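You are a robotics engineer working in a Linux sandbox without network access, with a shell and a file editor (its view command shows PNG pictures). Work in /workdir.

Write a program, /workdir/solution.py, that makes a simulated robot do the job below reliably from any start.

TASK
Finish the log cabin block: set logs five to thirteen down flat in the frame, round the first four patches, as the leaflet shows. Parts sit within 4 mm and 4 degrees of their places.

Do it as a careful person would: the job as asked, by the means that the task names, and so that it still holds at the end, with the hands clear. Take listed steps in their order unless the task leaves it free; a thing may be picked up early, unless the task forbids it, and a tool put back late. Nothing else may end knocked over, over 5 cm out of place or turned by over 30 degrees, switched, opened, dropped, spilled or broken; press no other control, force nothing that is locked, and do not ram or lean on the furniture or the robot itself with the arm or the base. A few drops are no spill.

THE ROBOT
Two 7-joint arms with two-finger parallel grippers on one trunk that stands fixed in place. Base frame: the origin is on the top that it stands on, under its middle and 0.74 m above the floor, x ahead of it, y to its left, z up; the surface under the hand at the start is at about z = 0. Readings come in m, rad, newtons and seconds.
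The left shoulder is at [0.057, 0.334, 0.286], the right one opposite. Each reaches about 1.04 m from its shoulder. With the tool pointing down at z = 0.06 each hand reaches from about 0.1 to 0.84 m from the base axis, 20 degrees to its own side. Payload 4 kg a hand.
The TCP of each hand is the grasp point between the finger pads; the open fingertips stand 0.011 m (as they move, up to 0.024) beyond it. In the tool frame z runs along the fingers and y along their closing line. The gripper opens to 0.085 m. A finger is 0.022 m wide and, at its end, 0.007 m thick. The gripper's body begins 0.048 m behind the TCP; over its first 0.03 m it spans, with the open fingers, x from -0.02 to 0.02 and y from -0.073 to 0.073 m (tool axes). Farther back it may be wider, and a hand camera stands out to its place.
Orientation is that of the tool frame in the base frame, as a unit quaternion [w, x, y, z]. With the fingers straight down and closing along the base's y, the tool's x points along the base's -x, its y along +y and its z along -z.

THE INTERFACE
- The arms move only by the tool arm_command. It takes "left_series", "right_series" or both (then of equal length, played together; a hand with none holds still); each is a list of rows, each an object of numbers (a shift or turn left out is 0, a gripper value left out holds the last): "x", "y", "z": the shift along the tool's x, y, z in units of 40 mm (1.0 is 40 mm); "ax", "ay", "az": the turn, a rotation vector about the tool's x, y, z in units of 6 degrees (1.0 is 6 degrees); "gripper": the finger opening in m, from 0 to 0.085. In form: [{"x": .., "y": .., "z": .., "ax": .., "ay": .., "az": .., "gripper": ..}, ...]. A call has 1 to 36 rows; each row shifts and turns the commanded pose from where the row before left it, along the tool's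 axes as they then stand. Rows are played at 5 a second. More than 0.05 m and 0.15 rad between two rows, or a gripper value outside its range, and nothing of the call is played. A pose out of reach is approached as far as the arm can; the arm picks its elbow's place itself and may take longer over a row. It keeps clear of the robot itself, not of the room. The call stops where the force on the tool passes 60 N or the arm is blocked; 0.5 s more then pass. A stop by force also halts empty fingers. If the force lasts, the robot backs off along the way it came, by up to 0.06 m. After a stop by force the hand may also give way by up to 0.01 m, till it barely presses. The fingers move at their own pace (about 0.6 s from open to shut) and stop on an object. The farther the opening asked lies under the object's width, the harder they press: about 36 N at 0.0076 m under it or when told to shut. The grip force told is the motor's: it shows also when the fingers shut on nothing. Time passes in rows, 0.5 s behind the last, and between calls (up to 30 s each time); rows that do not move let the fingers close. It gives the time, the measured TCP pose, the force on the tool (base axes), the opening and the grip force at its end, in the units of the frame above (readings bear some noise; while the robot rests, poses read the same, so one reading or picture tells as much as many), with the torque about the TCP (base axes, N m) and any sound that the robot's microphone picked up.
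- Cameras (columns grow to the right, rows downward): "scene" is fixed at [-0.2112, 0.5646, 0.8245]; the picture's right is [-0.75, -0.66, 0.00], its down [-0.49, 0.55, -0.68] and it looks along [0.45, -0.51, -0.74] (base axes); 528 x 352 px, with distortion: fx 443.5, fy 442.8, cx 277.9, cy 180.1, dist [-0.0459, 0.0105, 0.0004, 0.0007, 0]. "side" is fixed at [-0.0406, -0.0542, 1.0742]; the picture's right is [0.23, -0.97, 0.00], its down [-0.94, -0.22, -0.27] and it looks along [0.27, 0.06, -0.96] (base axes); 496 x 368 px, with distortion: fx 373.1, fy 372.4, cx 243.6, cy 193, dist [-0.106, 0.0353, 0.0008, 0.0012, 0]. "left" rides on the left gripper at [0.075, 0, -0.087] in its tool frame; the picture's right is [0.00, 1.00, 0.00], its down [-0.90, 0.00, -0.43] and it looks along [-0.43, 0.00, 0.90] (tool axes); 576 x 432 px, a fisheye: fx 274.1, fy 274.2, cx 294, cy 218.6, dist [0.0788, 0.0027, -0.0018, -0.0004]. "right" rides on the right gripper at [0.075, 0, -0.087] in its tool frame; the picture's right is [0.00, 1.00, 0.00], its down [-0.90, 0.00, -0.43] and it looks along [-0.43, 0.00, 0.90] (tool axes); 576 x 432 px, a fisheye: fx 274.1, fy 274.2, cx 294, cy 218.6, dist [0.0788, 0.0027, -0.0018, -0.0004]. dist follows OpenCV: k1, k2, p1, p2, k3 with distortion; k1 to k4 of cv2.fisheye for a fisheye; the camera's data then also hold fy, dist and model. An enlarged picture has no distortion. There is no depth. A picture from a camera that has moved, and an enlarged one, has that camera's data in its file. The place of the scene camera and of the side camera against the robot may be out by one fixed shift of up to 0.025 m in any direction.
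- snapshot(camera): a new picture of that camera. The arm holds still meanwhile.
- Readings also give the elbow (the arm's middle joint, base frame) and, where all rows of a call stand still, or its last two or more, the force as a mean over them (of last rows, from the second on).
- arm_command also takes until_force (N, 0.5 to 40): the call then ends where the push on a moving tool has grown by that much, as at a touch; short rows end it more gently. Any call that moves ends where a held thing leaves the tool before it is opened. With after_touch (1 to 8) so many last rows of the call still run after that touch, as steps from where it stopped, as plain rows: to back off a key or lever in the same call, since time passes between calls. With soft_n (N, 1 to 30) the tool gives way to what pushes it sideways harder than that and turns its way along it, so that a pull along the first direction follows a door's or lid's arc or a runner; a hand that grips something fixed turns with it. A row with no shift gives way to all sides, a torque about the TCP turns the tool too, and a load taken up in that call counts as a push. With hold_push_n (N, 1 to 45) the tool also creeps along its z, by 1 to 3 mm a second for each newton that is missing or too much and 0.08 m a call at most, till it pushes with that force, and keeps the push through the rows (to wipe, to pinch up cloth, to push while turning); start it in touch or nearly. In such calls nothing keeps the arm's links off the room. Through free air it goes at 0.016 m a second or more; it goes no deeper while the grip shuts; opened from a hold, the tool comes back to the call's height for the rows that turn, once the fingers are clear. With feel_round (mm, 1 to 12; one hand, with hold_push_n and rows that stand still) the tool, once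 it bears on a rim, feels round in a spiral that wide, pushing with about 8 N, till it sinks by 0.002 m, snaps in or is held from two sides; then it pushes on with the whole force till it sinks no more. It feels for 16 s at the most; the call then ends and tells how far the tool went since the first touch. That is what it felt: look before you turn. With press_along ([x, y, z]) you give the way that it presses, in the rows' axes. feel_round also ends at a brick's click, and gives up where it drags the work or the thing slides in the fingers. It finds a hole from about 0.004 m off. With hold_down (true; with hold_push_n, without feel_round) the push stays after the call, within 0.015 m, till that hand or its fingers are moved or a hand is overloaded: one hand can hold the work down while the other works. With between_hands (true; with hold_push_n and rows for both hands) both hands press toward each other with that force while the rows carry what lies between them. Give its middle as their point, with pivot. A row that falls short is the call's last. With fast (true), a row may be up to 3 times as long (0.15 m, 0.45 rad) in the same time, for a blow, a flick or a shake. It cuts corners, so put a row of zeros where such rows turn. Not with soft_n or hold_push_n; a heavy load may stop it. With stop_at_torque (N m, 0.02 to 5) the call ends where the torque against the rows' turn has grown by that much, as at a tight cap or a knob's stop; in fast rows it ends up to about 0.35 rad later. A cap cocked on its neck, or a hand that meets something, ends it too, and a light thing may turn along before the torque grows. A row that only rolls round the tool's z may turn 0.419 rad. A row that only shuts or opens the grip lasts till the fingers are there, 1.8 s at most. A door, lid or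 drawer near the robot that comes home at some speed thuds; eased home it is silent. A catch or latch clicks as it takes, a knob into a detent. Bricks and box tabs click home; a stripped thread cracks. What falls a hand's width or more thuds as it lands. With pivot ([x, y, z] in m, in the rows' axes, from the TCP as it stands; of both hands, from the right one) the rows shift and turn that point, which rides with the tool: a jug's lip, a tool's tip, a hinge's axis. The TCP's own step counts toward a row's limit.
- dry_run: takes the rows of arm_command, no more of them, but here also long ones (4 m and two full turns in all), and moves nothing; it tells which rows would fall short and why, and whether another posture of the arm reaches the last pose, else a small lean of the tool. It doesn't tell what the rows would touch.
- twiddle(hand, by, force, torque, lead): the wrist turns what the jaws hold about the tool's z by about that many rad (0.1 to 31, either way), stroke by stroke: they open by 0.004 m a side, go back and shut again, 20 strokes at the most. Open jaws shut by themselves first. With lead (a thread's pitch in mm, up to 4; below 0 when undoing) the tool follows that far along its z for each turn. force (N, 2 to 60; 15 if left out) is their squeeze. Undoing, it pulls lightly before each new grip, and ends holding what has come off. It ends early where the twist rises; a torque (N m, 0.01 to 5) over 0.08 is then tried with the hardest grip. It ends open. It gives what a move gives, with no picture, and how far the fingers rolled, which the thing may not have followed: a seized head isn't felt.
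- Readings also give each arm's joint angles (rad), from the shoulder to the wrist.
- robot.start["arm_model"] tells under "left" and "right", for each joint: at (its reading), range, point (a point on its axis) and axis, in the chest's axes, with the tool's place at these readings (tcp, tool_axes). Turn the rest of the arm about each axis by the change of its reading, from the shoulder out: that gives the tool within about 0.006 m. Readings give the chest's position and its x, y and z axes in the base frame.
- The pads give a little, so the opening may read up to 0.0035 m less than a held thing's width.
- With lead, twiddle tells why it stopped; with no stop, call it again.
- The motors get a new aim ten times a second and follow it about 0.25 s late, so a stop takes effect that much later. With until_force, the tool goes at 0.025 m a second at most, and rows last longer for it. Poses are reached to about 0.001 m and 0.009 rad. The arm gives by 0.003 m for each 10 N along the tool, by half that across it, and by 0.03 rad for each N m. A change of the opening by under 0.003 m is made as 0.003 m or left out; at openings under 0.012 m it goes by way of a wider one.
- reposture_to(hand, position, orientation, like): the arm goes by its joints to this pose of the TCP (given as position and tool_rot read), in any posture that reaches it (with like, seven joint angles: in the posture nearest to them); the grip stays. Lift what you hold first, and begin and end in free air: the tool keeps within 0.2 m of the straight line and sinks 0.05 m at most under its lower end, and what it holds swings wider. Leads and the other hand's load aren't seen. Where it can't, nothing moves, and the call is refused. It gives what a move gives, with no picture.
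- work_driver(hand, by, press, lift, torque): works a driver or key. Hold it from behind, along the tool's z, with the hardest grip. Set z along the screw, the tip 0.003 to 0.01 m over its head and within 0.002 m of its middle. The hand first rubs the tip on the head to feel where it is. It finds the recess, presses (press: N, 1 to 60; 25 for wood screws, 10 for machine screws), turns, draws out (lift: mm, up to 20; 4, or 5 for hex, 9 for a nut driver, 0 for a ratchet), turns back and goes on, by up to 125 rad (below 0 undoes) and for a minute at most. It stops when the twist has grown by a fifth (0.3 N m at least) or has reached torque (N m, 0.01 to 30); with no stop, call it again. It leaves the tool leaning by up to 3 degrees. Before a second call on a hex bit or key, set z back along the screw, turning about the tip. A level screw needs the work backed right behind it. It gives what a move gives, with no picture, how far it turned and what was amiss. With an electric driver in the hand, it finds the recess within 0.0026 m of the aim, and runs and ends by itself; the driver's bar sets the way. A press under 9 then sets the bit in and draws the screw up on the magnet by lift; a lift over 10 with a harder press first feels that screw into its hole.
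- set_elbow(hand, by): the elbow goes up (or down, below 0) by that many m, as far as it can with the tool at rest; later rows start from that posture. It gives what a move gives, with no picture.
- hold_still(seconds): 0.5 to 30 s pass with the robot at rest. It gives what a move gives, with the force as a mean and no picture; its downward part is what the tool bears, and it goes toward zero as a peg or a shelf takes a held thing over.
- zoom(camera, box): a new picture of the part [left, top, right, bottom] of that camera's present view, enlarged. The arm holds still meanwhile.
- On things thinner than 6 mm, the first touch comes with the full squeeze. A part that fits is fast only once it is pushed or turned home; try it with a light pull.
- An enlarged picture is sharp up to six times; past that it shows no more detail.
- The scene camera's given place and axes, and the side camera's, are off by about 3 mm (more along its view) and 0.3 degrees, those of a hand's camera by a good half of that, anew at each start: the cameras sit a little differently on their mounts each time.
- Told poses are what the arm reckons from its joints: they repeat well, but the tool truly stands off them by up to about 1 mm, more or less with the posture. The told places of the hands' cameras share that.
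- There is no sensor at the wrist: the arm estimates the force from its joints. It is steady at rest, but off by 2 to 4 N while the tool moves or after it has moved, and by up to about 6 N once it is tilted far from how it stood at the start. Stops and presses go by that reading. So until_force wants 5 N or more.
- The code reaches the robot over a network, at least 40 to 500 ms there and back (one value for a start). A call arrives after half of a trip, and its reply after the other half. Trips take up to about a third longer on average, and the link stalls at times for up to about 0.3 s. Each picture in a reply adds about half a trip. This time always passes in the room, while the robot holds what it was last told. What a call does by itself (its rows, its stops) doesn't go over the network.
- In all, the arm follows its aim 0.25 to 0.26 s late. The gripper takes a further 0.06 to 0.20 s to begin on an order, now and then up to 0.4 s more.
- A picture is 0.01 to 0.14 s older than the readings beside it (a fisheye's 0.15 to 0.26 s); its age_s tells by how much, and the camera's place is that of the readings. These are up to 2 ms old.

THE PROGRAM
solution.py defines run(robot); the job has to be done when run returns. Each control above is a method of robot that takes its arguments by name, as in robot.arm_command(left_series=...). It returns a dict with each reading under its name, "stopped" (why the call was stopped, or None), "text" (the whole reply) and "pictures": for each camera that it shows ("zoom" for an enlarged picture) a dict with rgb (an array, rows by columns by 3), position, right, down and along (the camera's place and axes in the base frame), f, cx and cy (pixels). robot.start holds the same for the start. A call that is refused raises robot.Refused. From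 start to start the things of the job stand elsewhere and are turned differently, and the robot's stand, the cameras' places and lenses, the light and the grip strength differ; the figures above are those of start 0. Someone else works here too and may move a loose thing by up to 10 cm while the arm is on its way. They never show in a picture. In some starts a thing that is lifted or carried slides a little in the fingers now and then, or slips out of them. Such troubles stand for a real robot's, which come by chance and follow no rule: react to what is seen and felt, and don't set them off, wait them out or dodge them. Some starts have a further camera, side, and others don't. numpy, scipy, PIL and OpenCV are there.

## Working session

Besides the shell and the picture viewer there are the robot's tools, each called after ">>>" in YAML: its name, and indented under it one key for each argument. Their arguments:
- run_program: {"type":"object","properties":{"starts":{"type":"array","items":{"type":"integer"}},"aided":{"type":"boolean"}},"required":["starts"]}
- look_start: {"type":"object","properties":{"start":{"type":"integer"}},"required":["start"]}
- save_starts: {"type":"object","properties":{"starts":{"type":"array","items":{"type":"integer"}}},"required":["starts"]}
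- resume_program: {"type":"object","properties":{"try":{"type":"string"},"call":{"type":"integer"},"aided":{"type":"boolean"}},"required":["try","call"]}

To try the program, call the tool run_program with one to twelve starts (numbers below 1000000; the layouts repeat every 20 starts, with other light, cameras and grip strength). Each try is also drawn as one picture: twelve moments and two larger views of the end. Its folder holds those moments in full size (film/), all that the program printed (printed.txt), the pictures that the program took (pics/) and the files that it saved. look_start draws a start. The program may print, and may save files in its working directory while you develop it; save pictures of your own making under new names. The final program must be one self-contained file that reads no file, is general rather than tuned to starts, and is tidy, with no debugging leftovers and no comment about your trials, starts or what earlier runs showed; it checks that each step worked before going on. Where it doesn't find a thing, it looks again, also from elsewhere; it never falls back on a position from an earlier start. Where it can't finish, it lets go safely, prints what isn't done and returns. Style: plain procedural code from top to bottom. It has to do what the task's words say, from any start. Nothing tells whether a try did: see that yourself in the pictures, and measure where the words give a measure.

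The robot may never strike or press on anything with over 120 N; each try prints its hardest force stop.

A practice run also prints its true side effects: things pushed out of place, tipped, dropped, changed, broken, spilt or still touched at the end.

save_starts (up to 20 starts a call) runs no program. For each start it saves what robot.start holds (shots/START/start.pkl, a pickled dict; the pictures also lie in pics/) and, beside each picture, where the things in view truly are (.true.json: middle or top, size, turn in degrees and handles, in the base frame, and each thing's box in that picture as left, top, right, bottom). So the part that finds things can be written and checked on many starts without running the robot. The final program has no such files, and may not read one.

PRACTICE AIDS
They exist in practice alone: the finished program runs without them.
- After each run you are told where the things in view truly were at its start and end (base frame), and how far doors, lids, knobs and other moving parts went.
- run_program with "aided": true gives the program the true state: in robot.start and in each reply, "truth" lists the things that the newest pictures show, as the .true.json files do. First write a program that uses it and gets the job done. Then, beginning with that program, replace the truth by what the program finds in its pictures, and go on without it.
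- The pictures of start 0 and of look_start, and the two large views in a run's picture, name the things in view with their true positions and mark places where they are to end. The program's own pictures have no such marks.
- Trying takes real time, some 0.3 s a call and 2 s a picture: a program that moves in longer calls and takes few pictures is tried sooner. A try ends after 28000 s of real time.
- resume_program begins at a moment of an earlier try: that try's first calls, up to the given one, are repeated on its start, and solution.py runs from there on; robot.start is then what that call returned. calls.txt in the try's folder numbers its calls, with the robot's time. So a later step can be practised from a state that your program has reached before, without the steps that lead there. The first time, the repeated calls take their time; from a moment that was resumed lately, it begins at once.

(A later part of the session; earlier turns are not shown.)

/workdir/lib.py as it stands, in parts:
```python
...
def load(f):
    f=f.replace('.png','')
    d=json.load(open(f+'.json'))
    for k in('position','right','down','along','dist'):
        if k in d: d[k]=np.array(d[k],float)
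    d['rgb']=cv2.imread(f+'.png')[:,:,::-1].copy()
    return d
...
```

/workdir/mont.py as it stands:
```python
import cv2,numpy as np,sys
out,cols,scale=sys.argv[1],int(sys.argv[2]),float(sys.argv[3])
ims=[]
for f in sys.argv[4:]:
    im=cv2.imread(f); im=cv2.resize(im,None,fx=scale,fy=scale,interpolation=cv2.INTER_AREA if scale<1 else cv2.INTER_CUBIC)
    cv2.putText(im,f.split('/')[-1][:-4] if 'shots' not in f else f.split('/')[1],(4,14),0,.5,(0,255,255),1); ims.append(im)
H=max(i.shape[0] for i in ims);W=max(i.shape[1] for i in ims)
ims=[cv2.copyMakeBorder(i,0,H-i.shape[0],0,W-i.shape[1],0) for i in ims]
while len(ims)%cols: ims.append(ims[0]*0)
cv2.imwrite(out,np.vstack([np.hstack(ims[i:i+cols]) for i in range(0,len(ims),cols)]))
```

View /workdir/v/a.png

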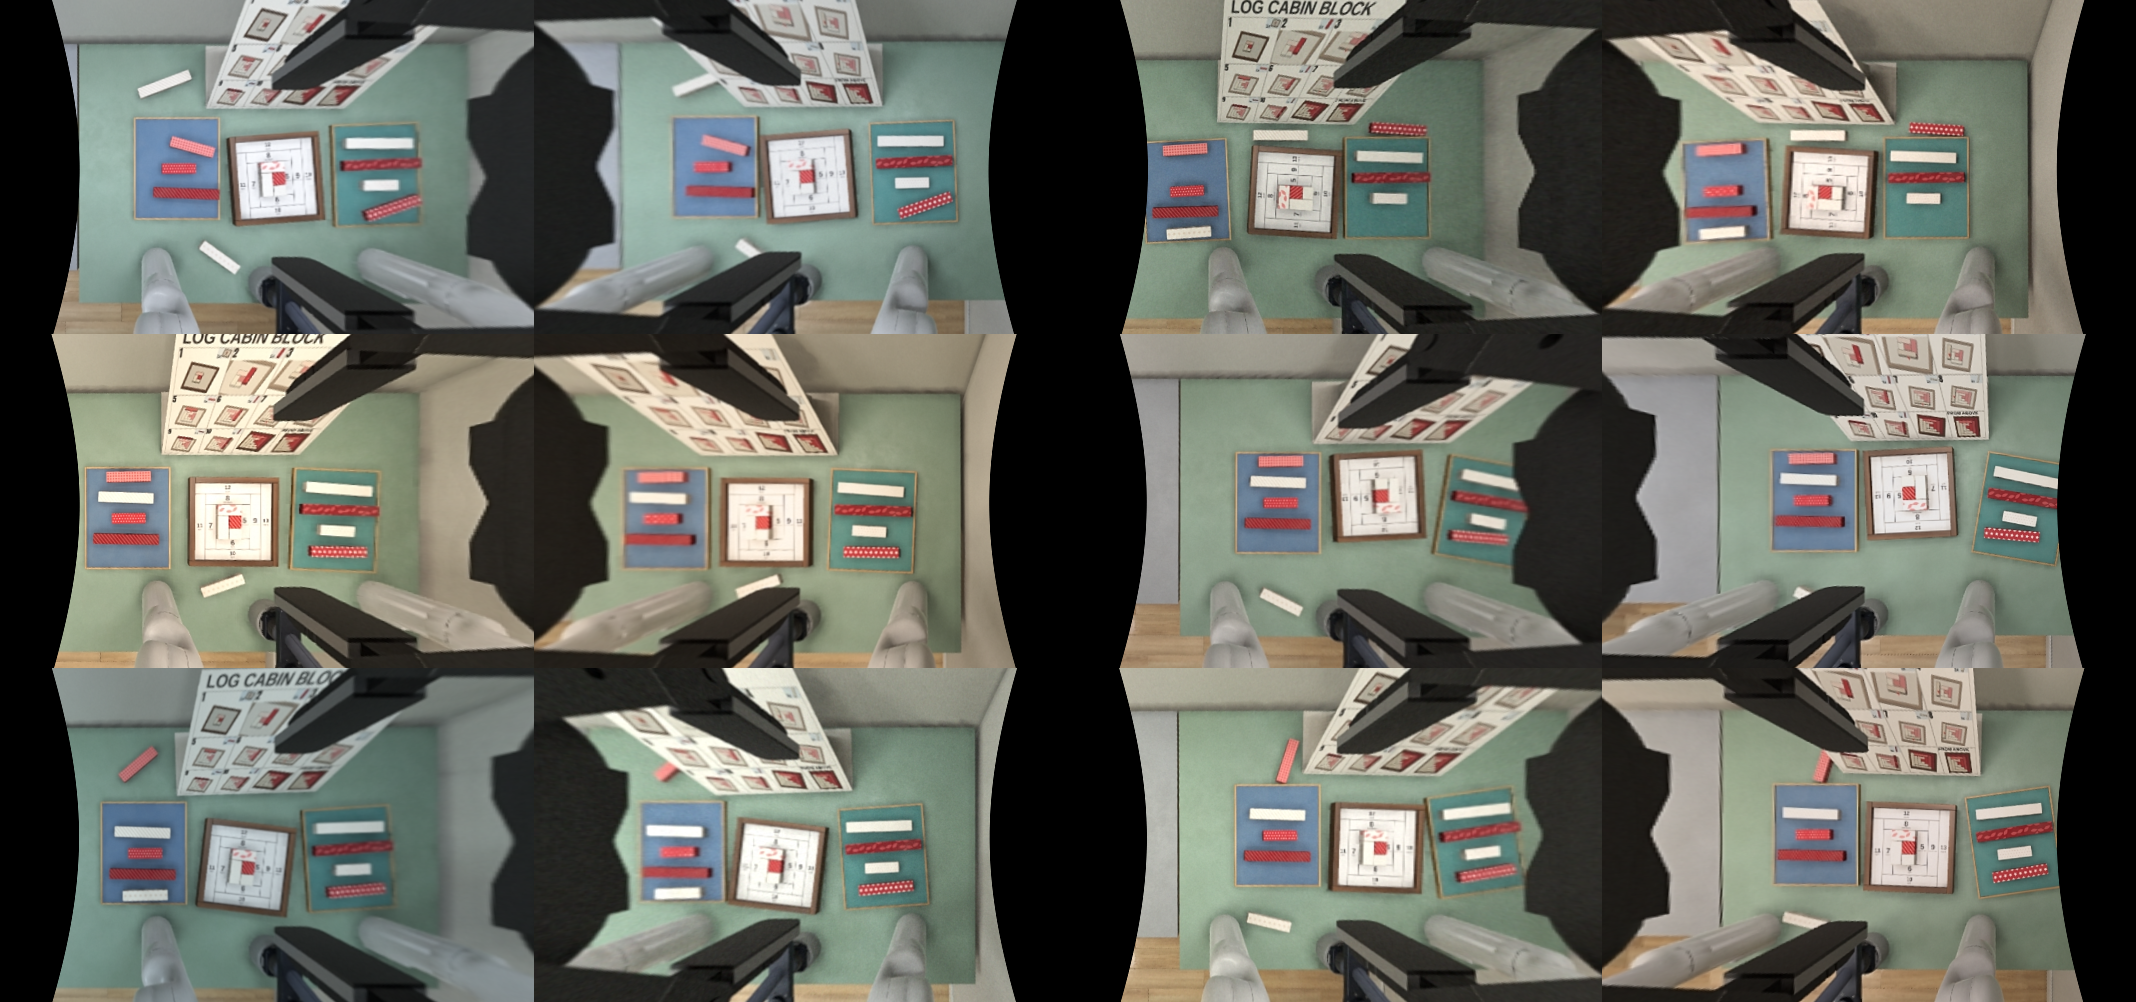

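```bash
cd /workdir; python3 mont.py v/m.png 3 1 runs/005_start0/pics/0{41,45,47,50,52,54,56,59}_right.png runs/005_start0/pics/028_left.png
```

```text
(no output)
```

View /workdir/v/m.png

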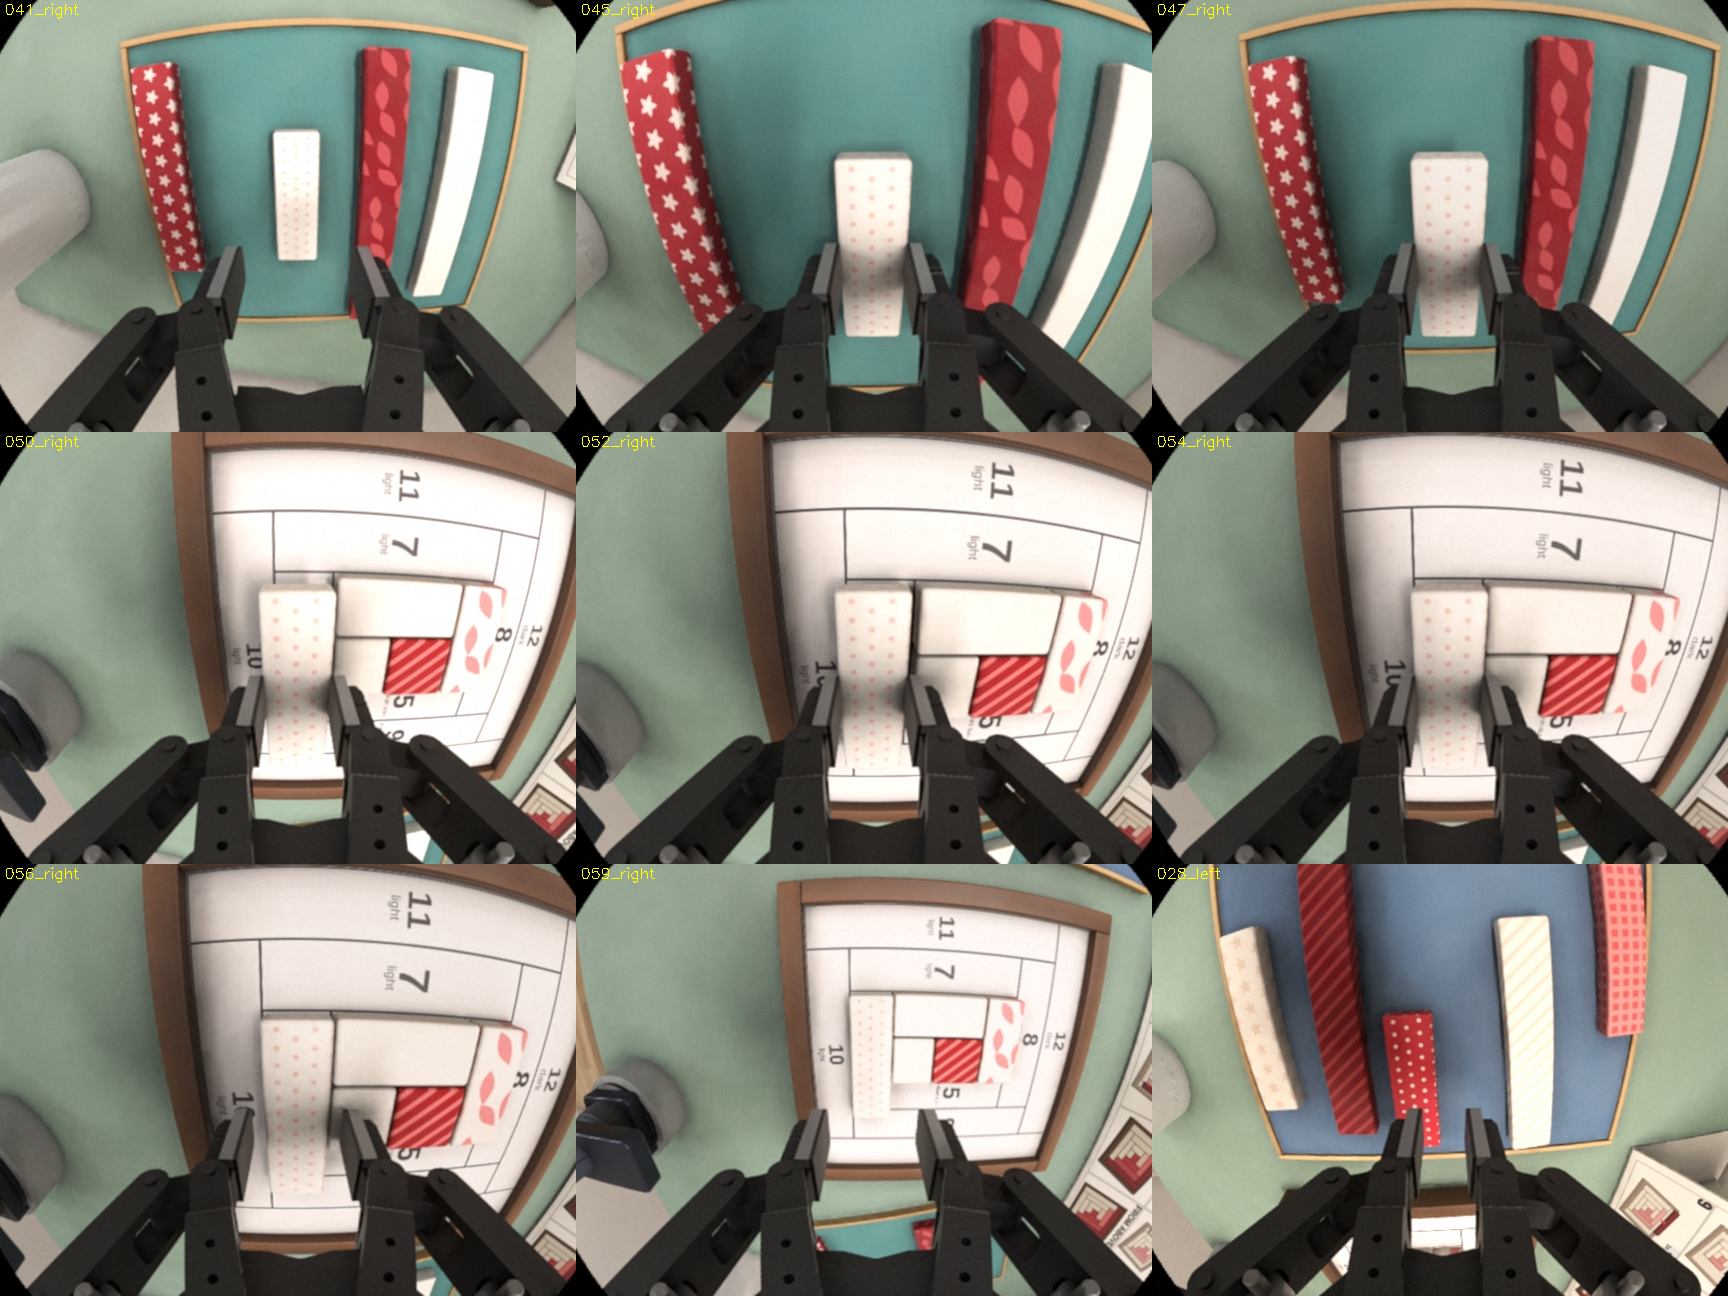

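```bash
cd /workdir; python3 - <<'EOF'
import pickle,numpy as np
d=pickle.load(open('shots/4/start.pkl','rb'))
print([k for k in d])
print(d['arm_model']['left'].keys()); 
for k,v in d['arm_model']['left'].items(): print(k,np.round(v,3).tolist())
print(d['text'][:1500] if 'text' in d else '')
for s in range(20):
    d=pickle.load(open(f'shots/{s}/start.pkl','rb'))
    print(s,[(round(d['pictures'][h]['f'],1),d['pictures'][h]['rgb'].shape[:2]) for h in('left','right')],np.round(d['chest position'],4),np.round(d['chest axes'][0],4), list(d['pictures']))
EOF
cat runs/008_start22/calls.txt | head -12; python3 mont.py v/m.png 2 1.6 shots/4/pics/000_scene.png shots/4/pics/000_side.png runs/008_start32/pics/008_left.png runs/008_start32/pics/005_left.png
```

```text
['stopped', 'text', 'clock', 'left_position', 'left_tool_rot', 'left_force', 'left_ft_torque', 'left_width', 'left_grasp_force', 'left_joint angles', 'left_elbow', 'right_position', 'right_tool_rot', 'right_force', 'right_ft_torque', 'right_width', 'right_grasp_force', 'right_joint angles', 'right_elbow', 'chest position', 'chest axes', 'pictures', 'arm_model']
dict_keys(['at', 'range', 'point', 'axis', 'slides', 'tcp', 'tool_axes'])
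at [-0.023, 0.344, -0.657, 1.548, 0.214, 1.323, 2.483]
range [[-3.054, 3.054], [-2.199, 2.199], [-3.054, 3.054], [0.035, 2.531], [-3.054, 3.054], [-2.042, 2.042], [-3.054, 3.054]]
point [[0.06, 0.33, -0.128], [0.06, 0.335, 0.0], [0.131, 0.343, 0.198], [0.198, 0.34, 0.398], [0.354, 0.211, 0.348], [0.436, 0.148, 0.322], [0.435, 0.148, 0.154]]
axis [[0.0, 0.0, -1.0], [-0.023, 1.0, 0.0], [0.337, 0.008, 0.942], [0.556, 0.805, -0.206], [0.767, -0.593, -0.245], [0.612, 0.791, 0.0], [0.0, 0.0, -1.0]]
1 12.6 s reposture_to
2 25.1 s reposture_to
3 25.2 s snapshot
4 25.4 s snapshot
5 28.6 s reposture_to
6 28.7 s snapshot
7 33.7 s reposture_to
8 33.8 s snapshot
9 39.1 s reposture_to
10 39.2 s snapshot
11 44.5 s reposture_to
12 44.6 s snapshotTraceback (most recent call last):
  File "<stdin>", line 5, in <module>
    return _wrapfunc(a, 'round', decimals=decimals, out=out)
    return _wrapit(obj, method, *args, **kwds)
    result = getattr(arr, method)(*args, **kwds)
numpy._core._exceptions._UFuncOutputCastingError: Cannot cast ufunc 'multiply' output from dtype('float64') to dtype('bool') with casting rule 'same_kind'
[ WARN:0@0.073] global loadsave.cpp:275 findDecoder imread_('runs/008_start32/pics/005_left.png'): can't open/read file: check file path/integrity
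Traceback (most recent call last):
  File "/workdir/mont.py", line 5, in <module>
    im=cv2.imread(f); im=cv2.resize(im,None,fx=scale,fy=scale,interpolation=cv2.INTER_AREA if scale<1 else cv2.INTER_CUBIC)
                         ~~~~~~~~~~^^^^^^^^^^^^^^^^^^^^^^^^^^^^^^^^^^^^^^^^^^^^^^^^^^^^^^^^^^^^^^^^^^^^^^^^^^^^^^^^^^^^^^^^
cv2.error: OpenCV(4.12.0) /io/opencv/modules/imgproc/src/resize.cpp:4208: error: (-215:Assertion failed) !ssize.empty() in function 'resize'
```

View /workdir/v/m.png

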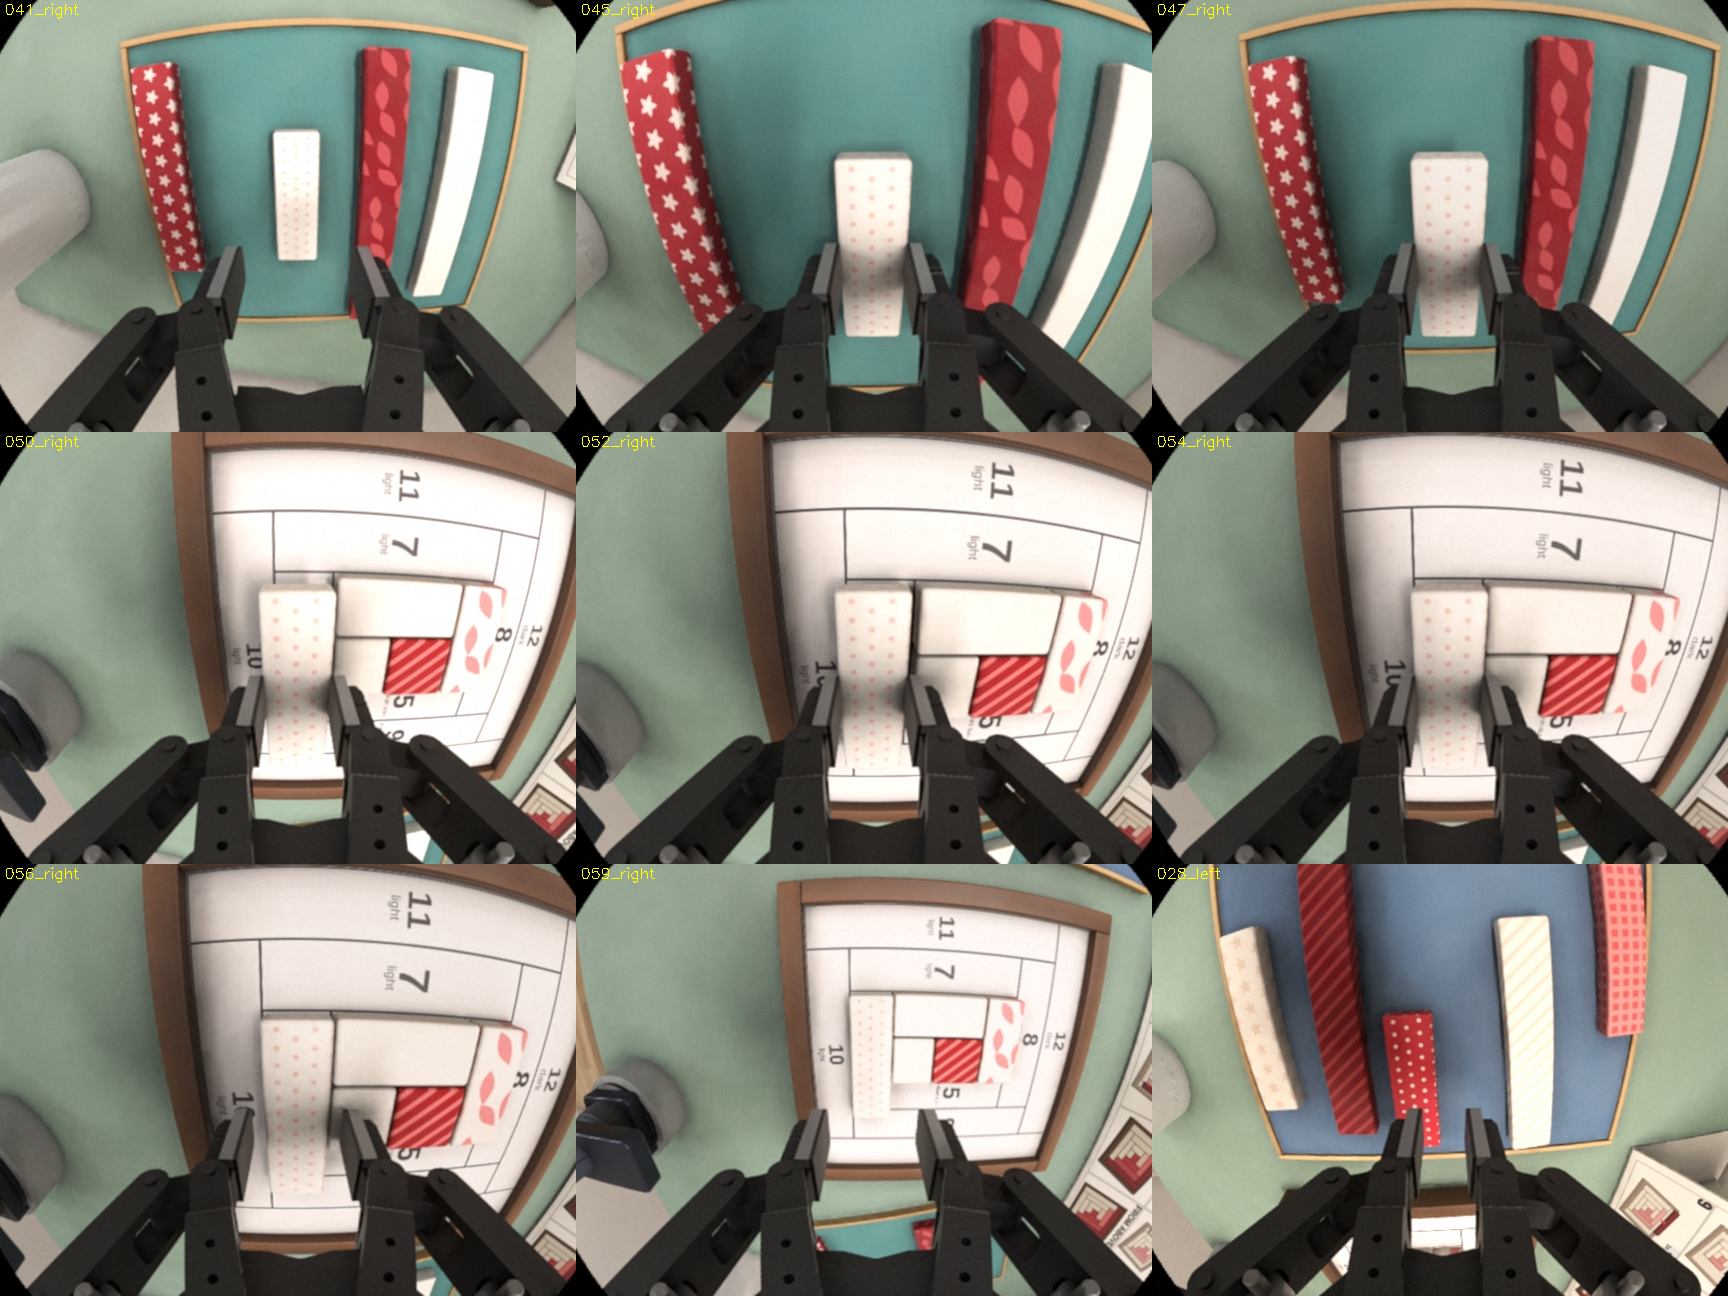

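```bash
cd /workdir; python3 - <<'EOF'
import pickle,numpy as np
for s in range(0,20,3):
    d=pickle.load(open(f'shots/{s}/start.pkl','rb'))
    print(s,[(round(d['pictures'][h]['f'],1),d['pictures'][h]['rgb'].shape[:2]) for h in('left','right')],np.round(d['chest position'],4),np.round(d['chest axes'][0],4), list(d['pictures']))
EOF
python3 mont.py v/m.png 2 1.5 shots/4/pics/000_scene.png shots/4/pics/000_side.png $(ls runs/008_start32/pics/0*left.png | sed -n 2,3p)
```

```text
0 [(274.1, (432, 576)), (274.1, (432, 576))] [-1.000e-04  1.000e-04  2.859e-01] [1.e+00 4.e-04 0.e+00] ['scene', 'right', 'left', 'side']
3 [(274.1, (432, 576)), (274.1, (432, 576))] [-1.000e-04  2.000e-04  2.858e-01] [1. 0. 0.] ['scene', 'right', 'left', 'side']
6 [(274.1, (432, 576)), (274.1, (432, 576))] [ 2.000e-04 -0.000e+00  2.858e-01] [1.e+00 4.e-04 0.e+00] ['scene', 'right', 'left', 'side']
9 [(274.1, (432, 576)), (274.1, (432, 576))] [-1.000e-04 -0.000e+00  2.857e-01] [1.e+00 4.e-04 0.e+00] ['scene', 'right', 'left', 'side']
12 [(274.1, (432, 576)), (274.1, (432, 576))] [1.000e-04 0.000e+00 2.857e-01] [1.e+00 4.e-04 0.e+00] ['scene', 'right', 'left', 'side']
15 [(274.1, (432, 576)), (274.1, (432, 576))] [-0.     0.     0.286] [1.e+00 4.e-04 0.e+00] ['scene', 'right', 'left', 'side']
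18 [(274.1, (432, 576)), (274.1, (432, 576))] [-1.000e-04 -1.000e-04  2.859e-01] [1. 0. 0.] ['scene', 'right', 'left', 'side']
```

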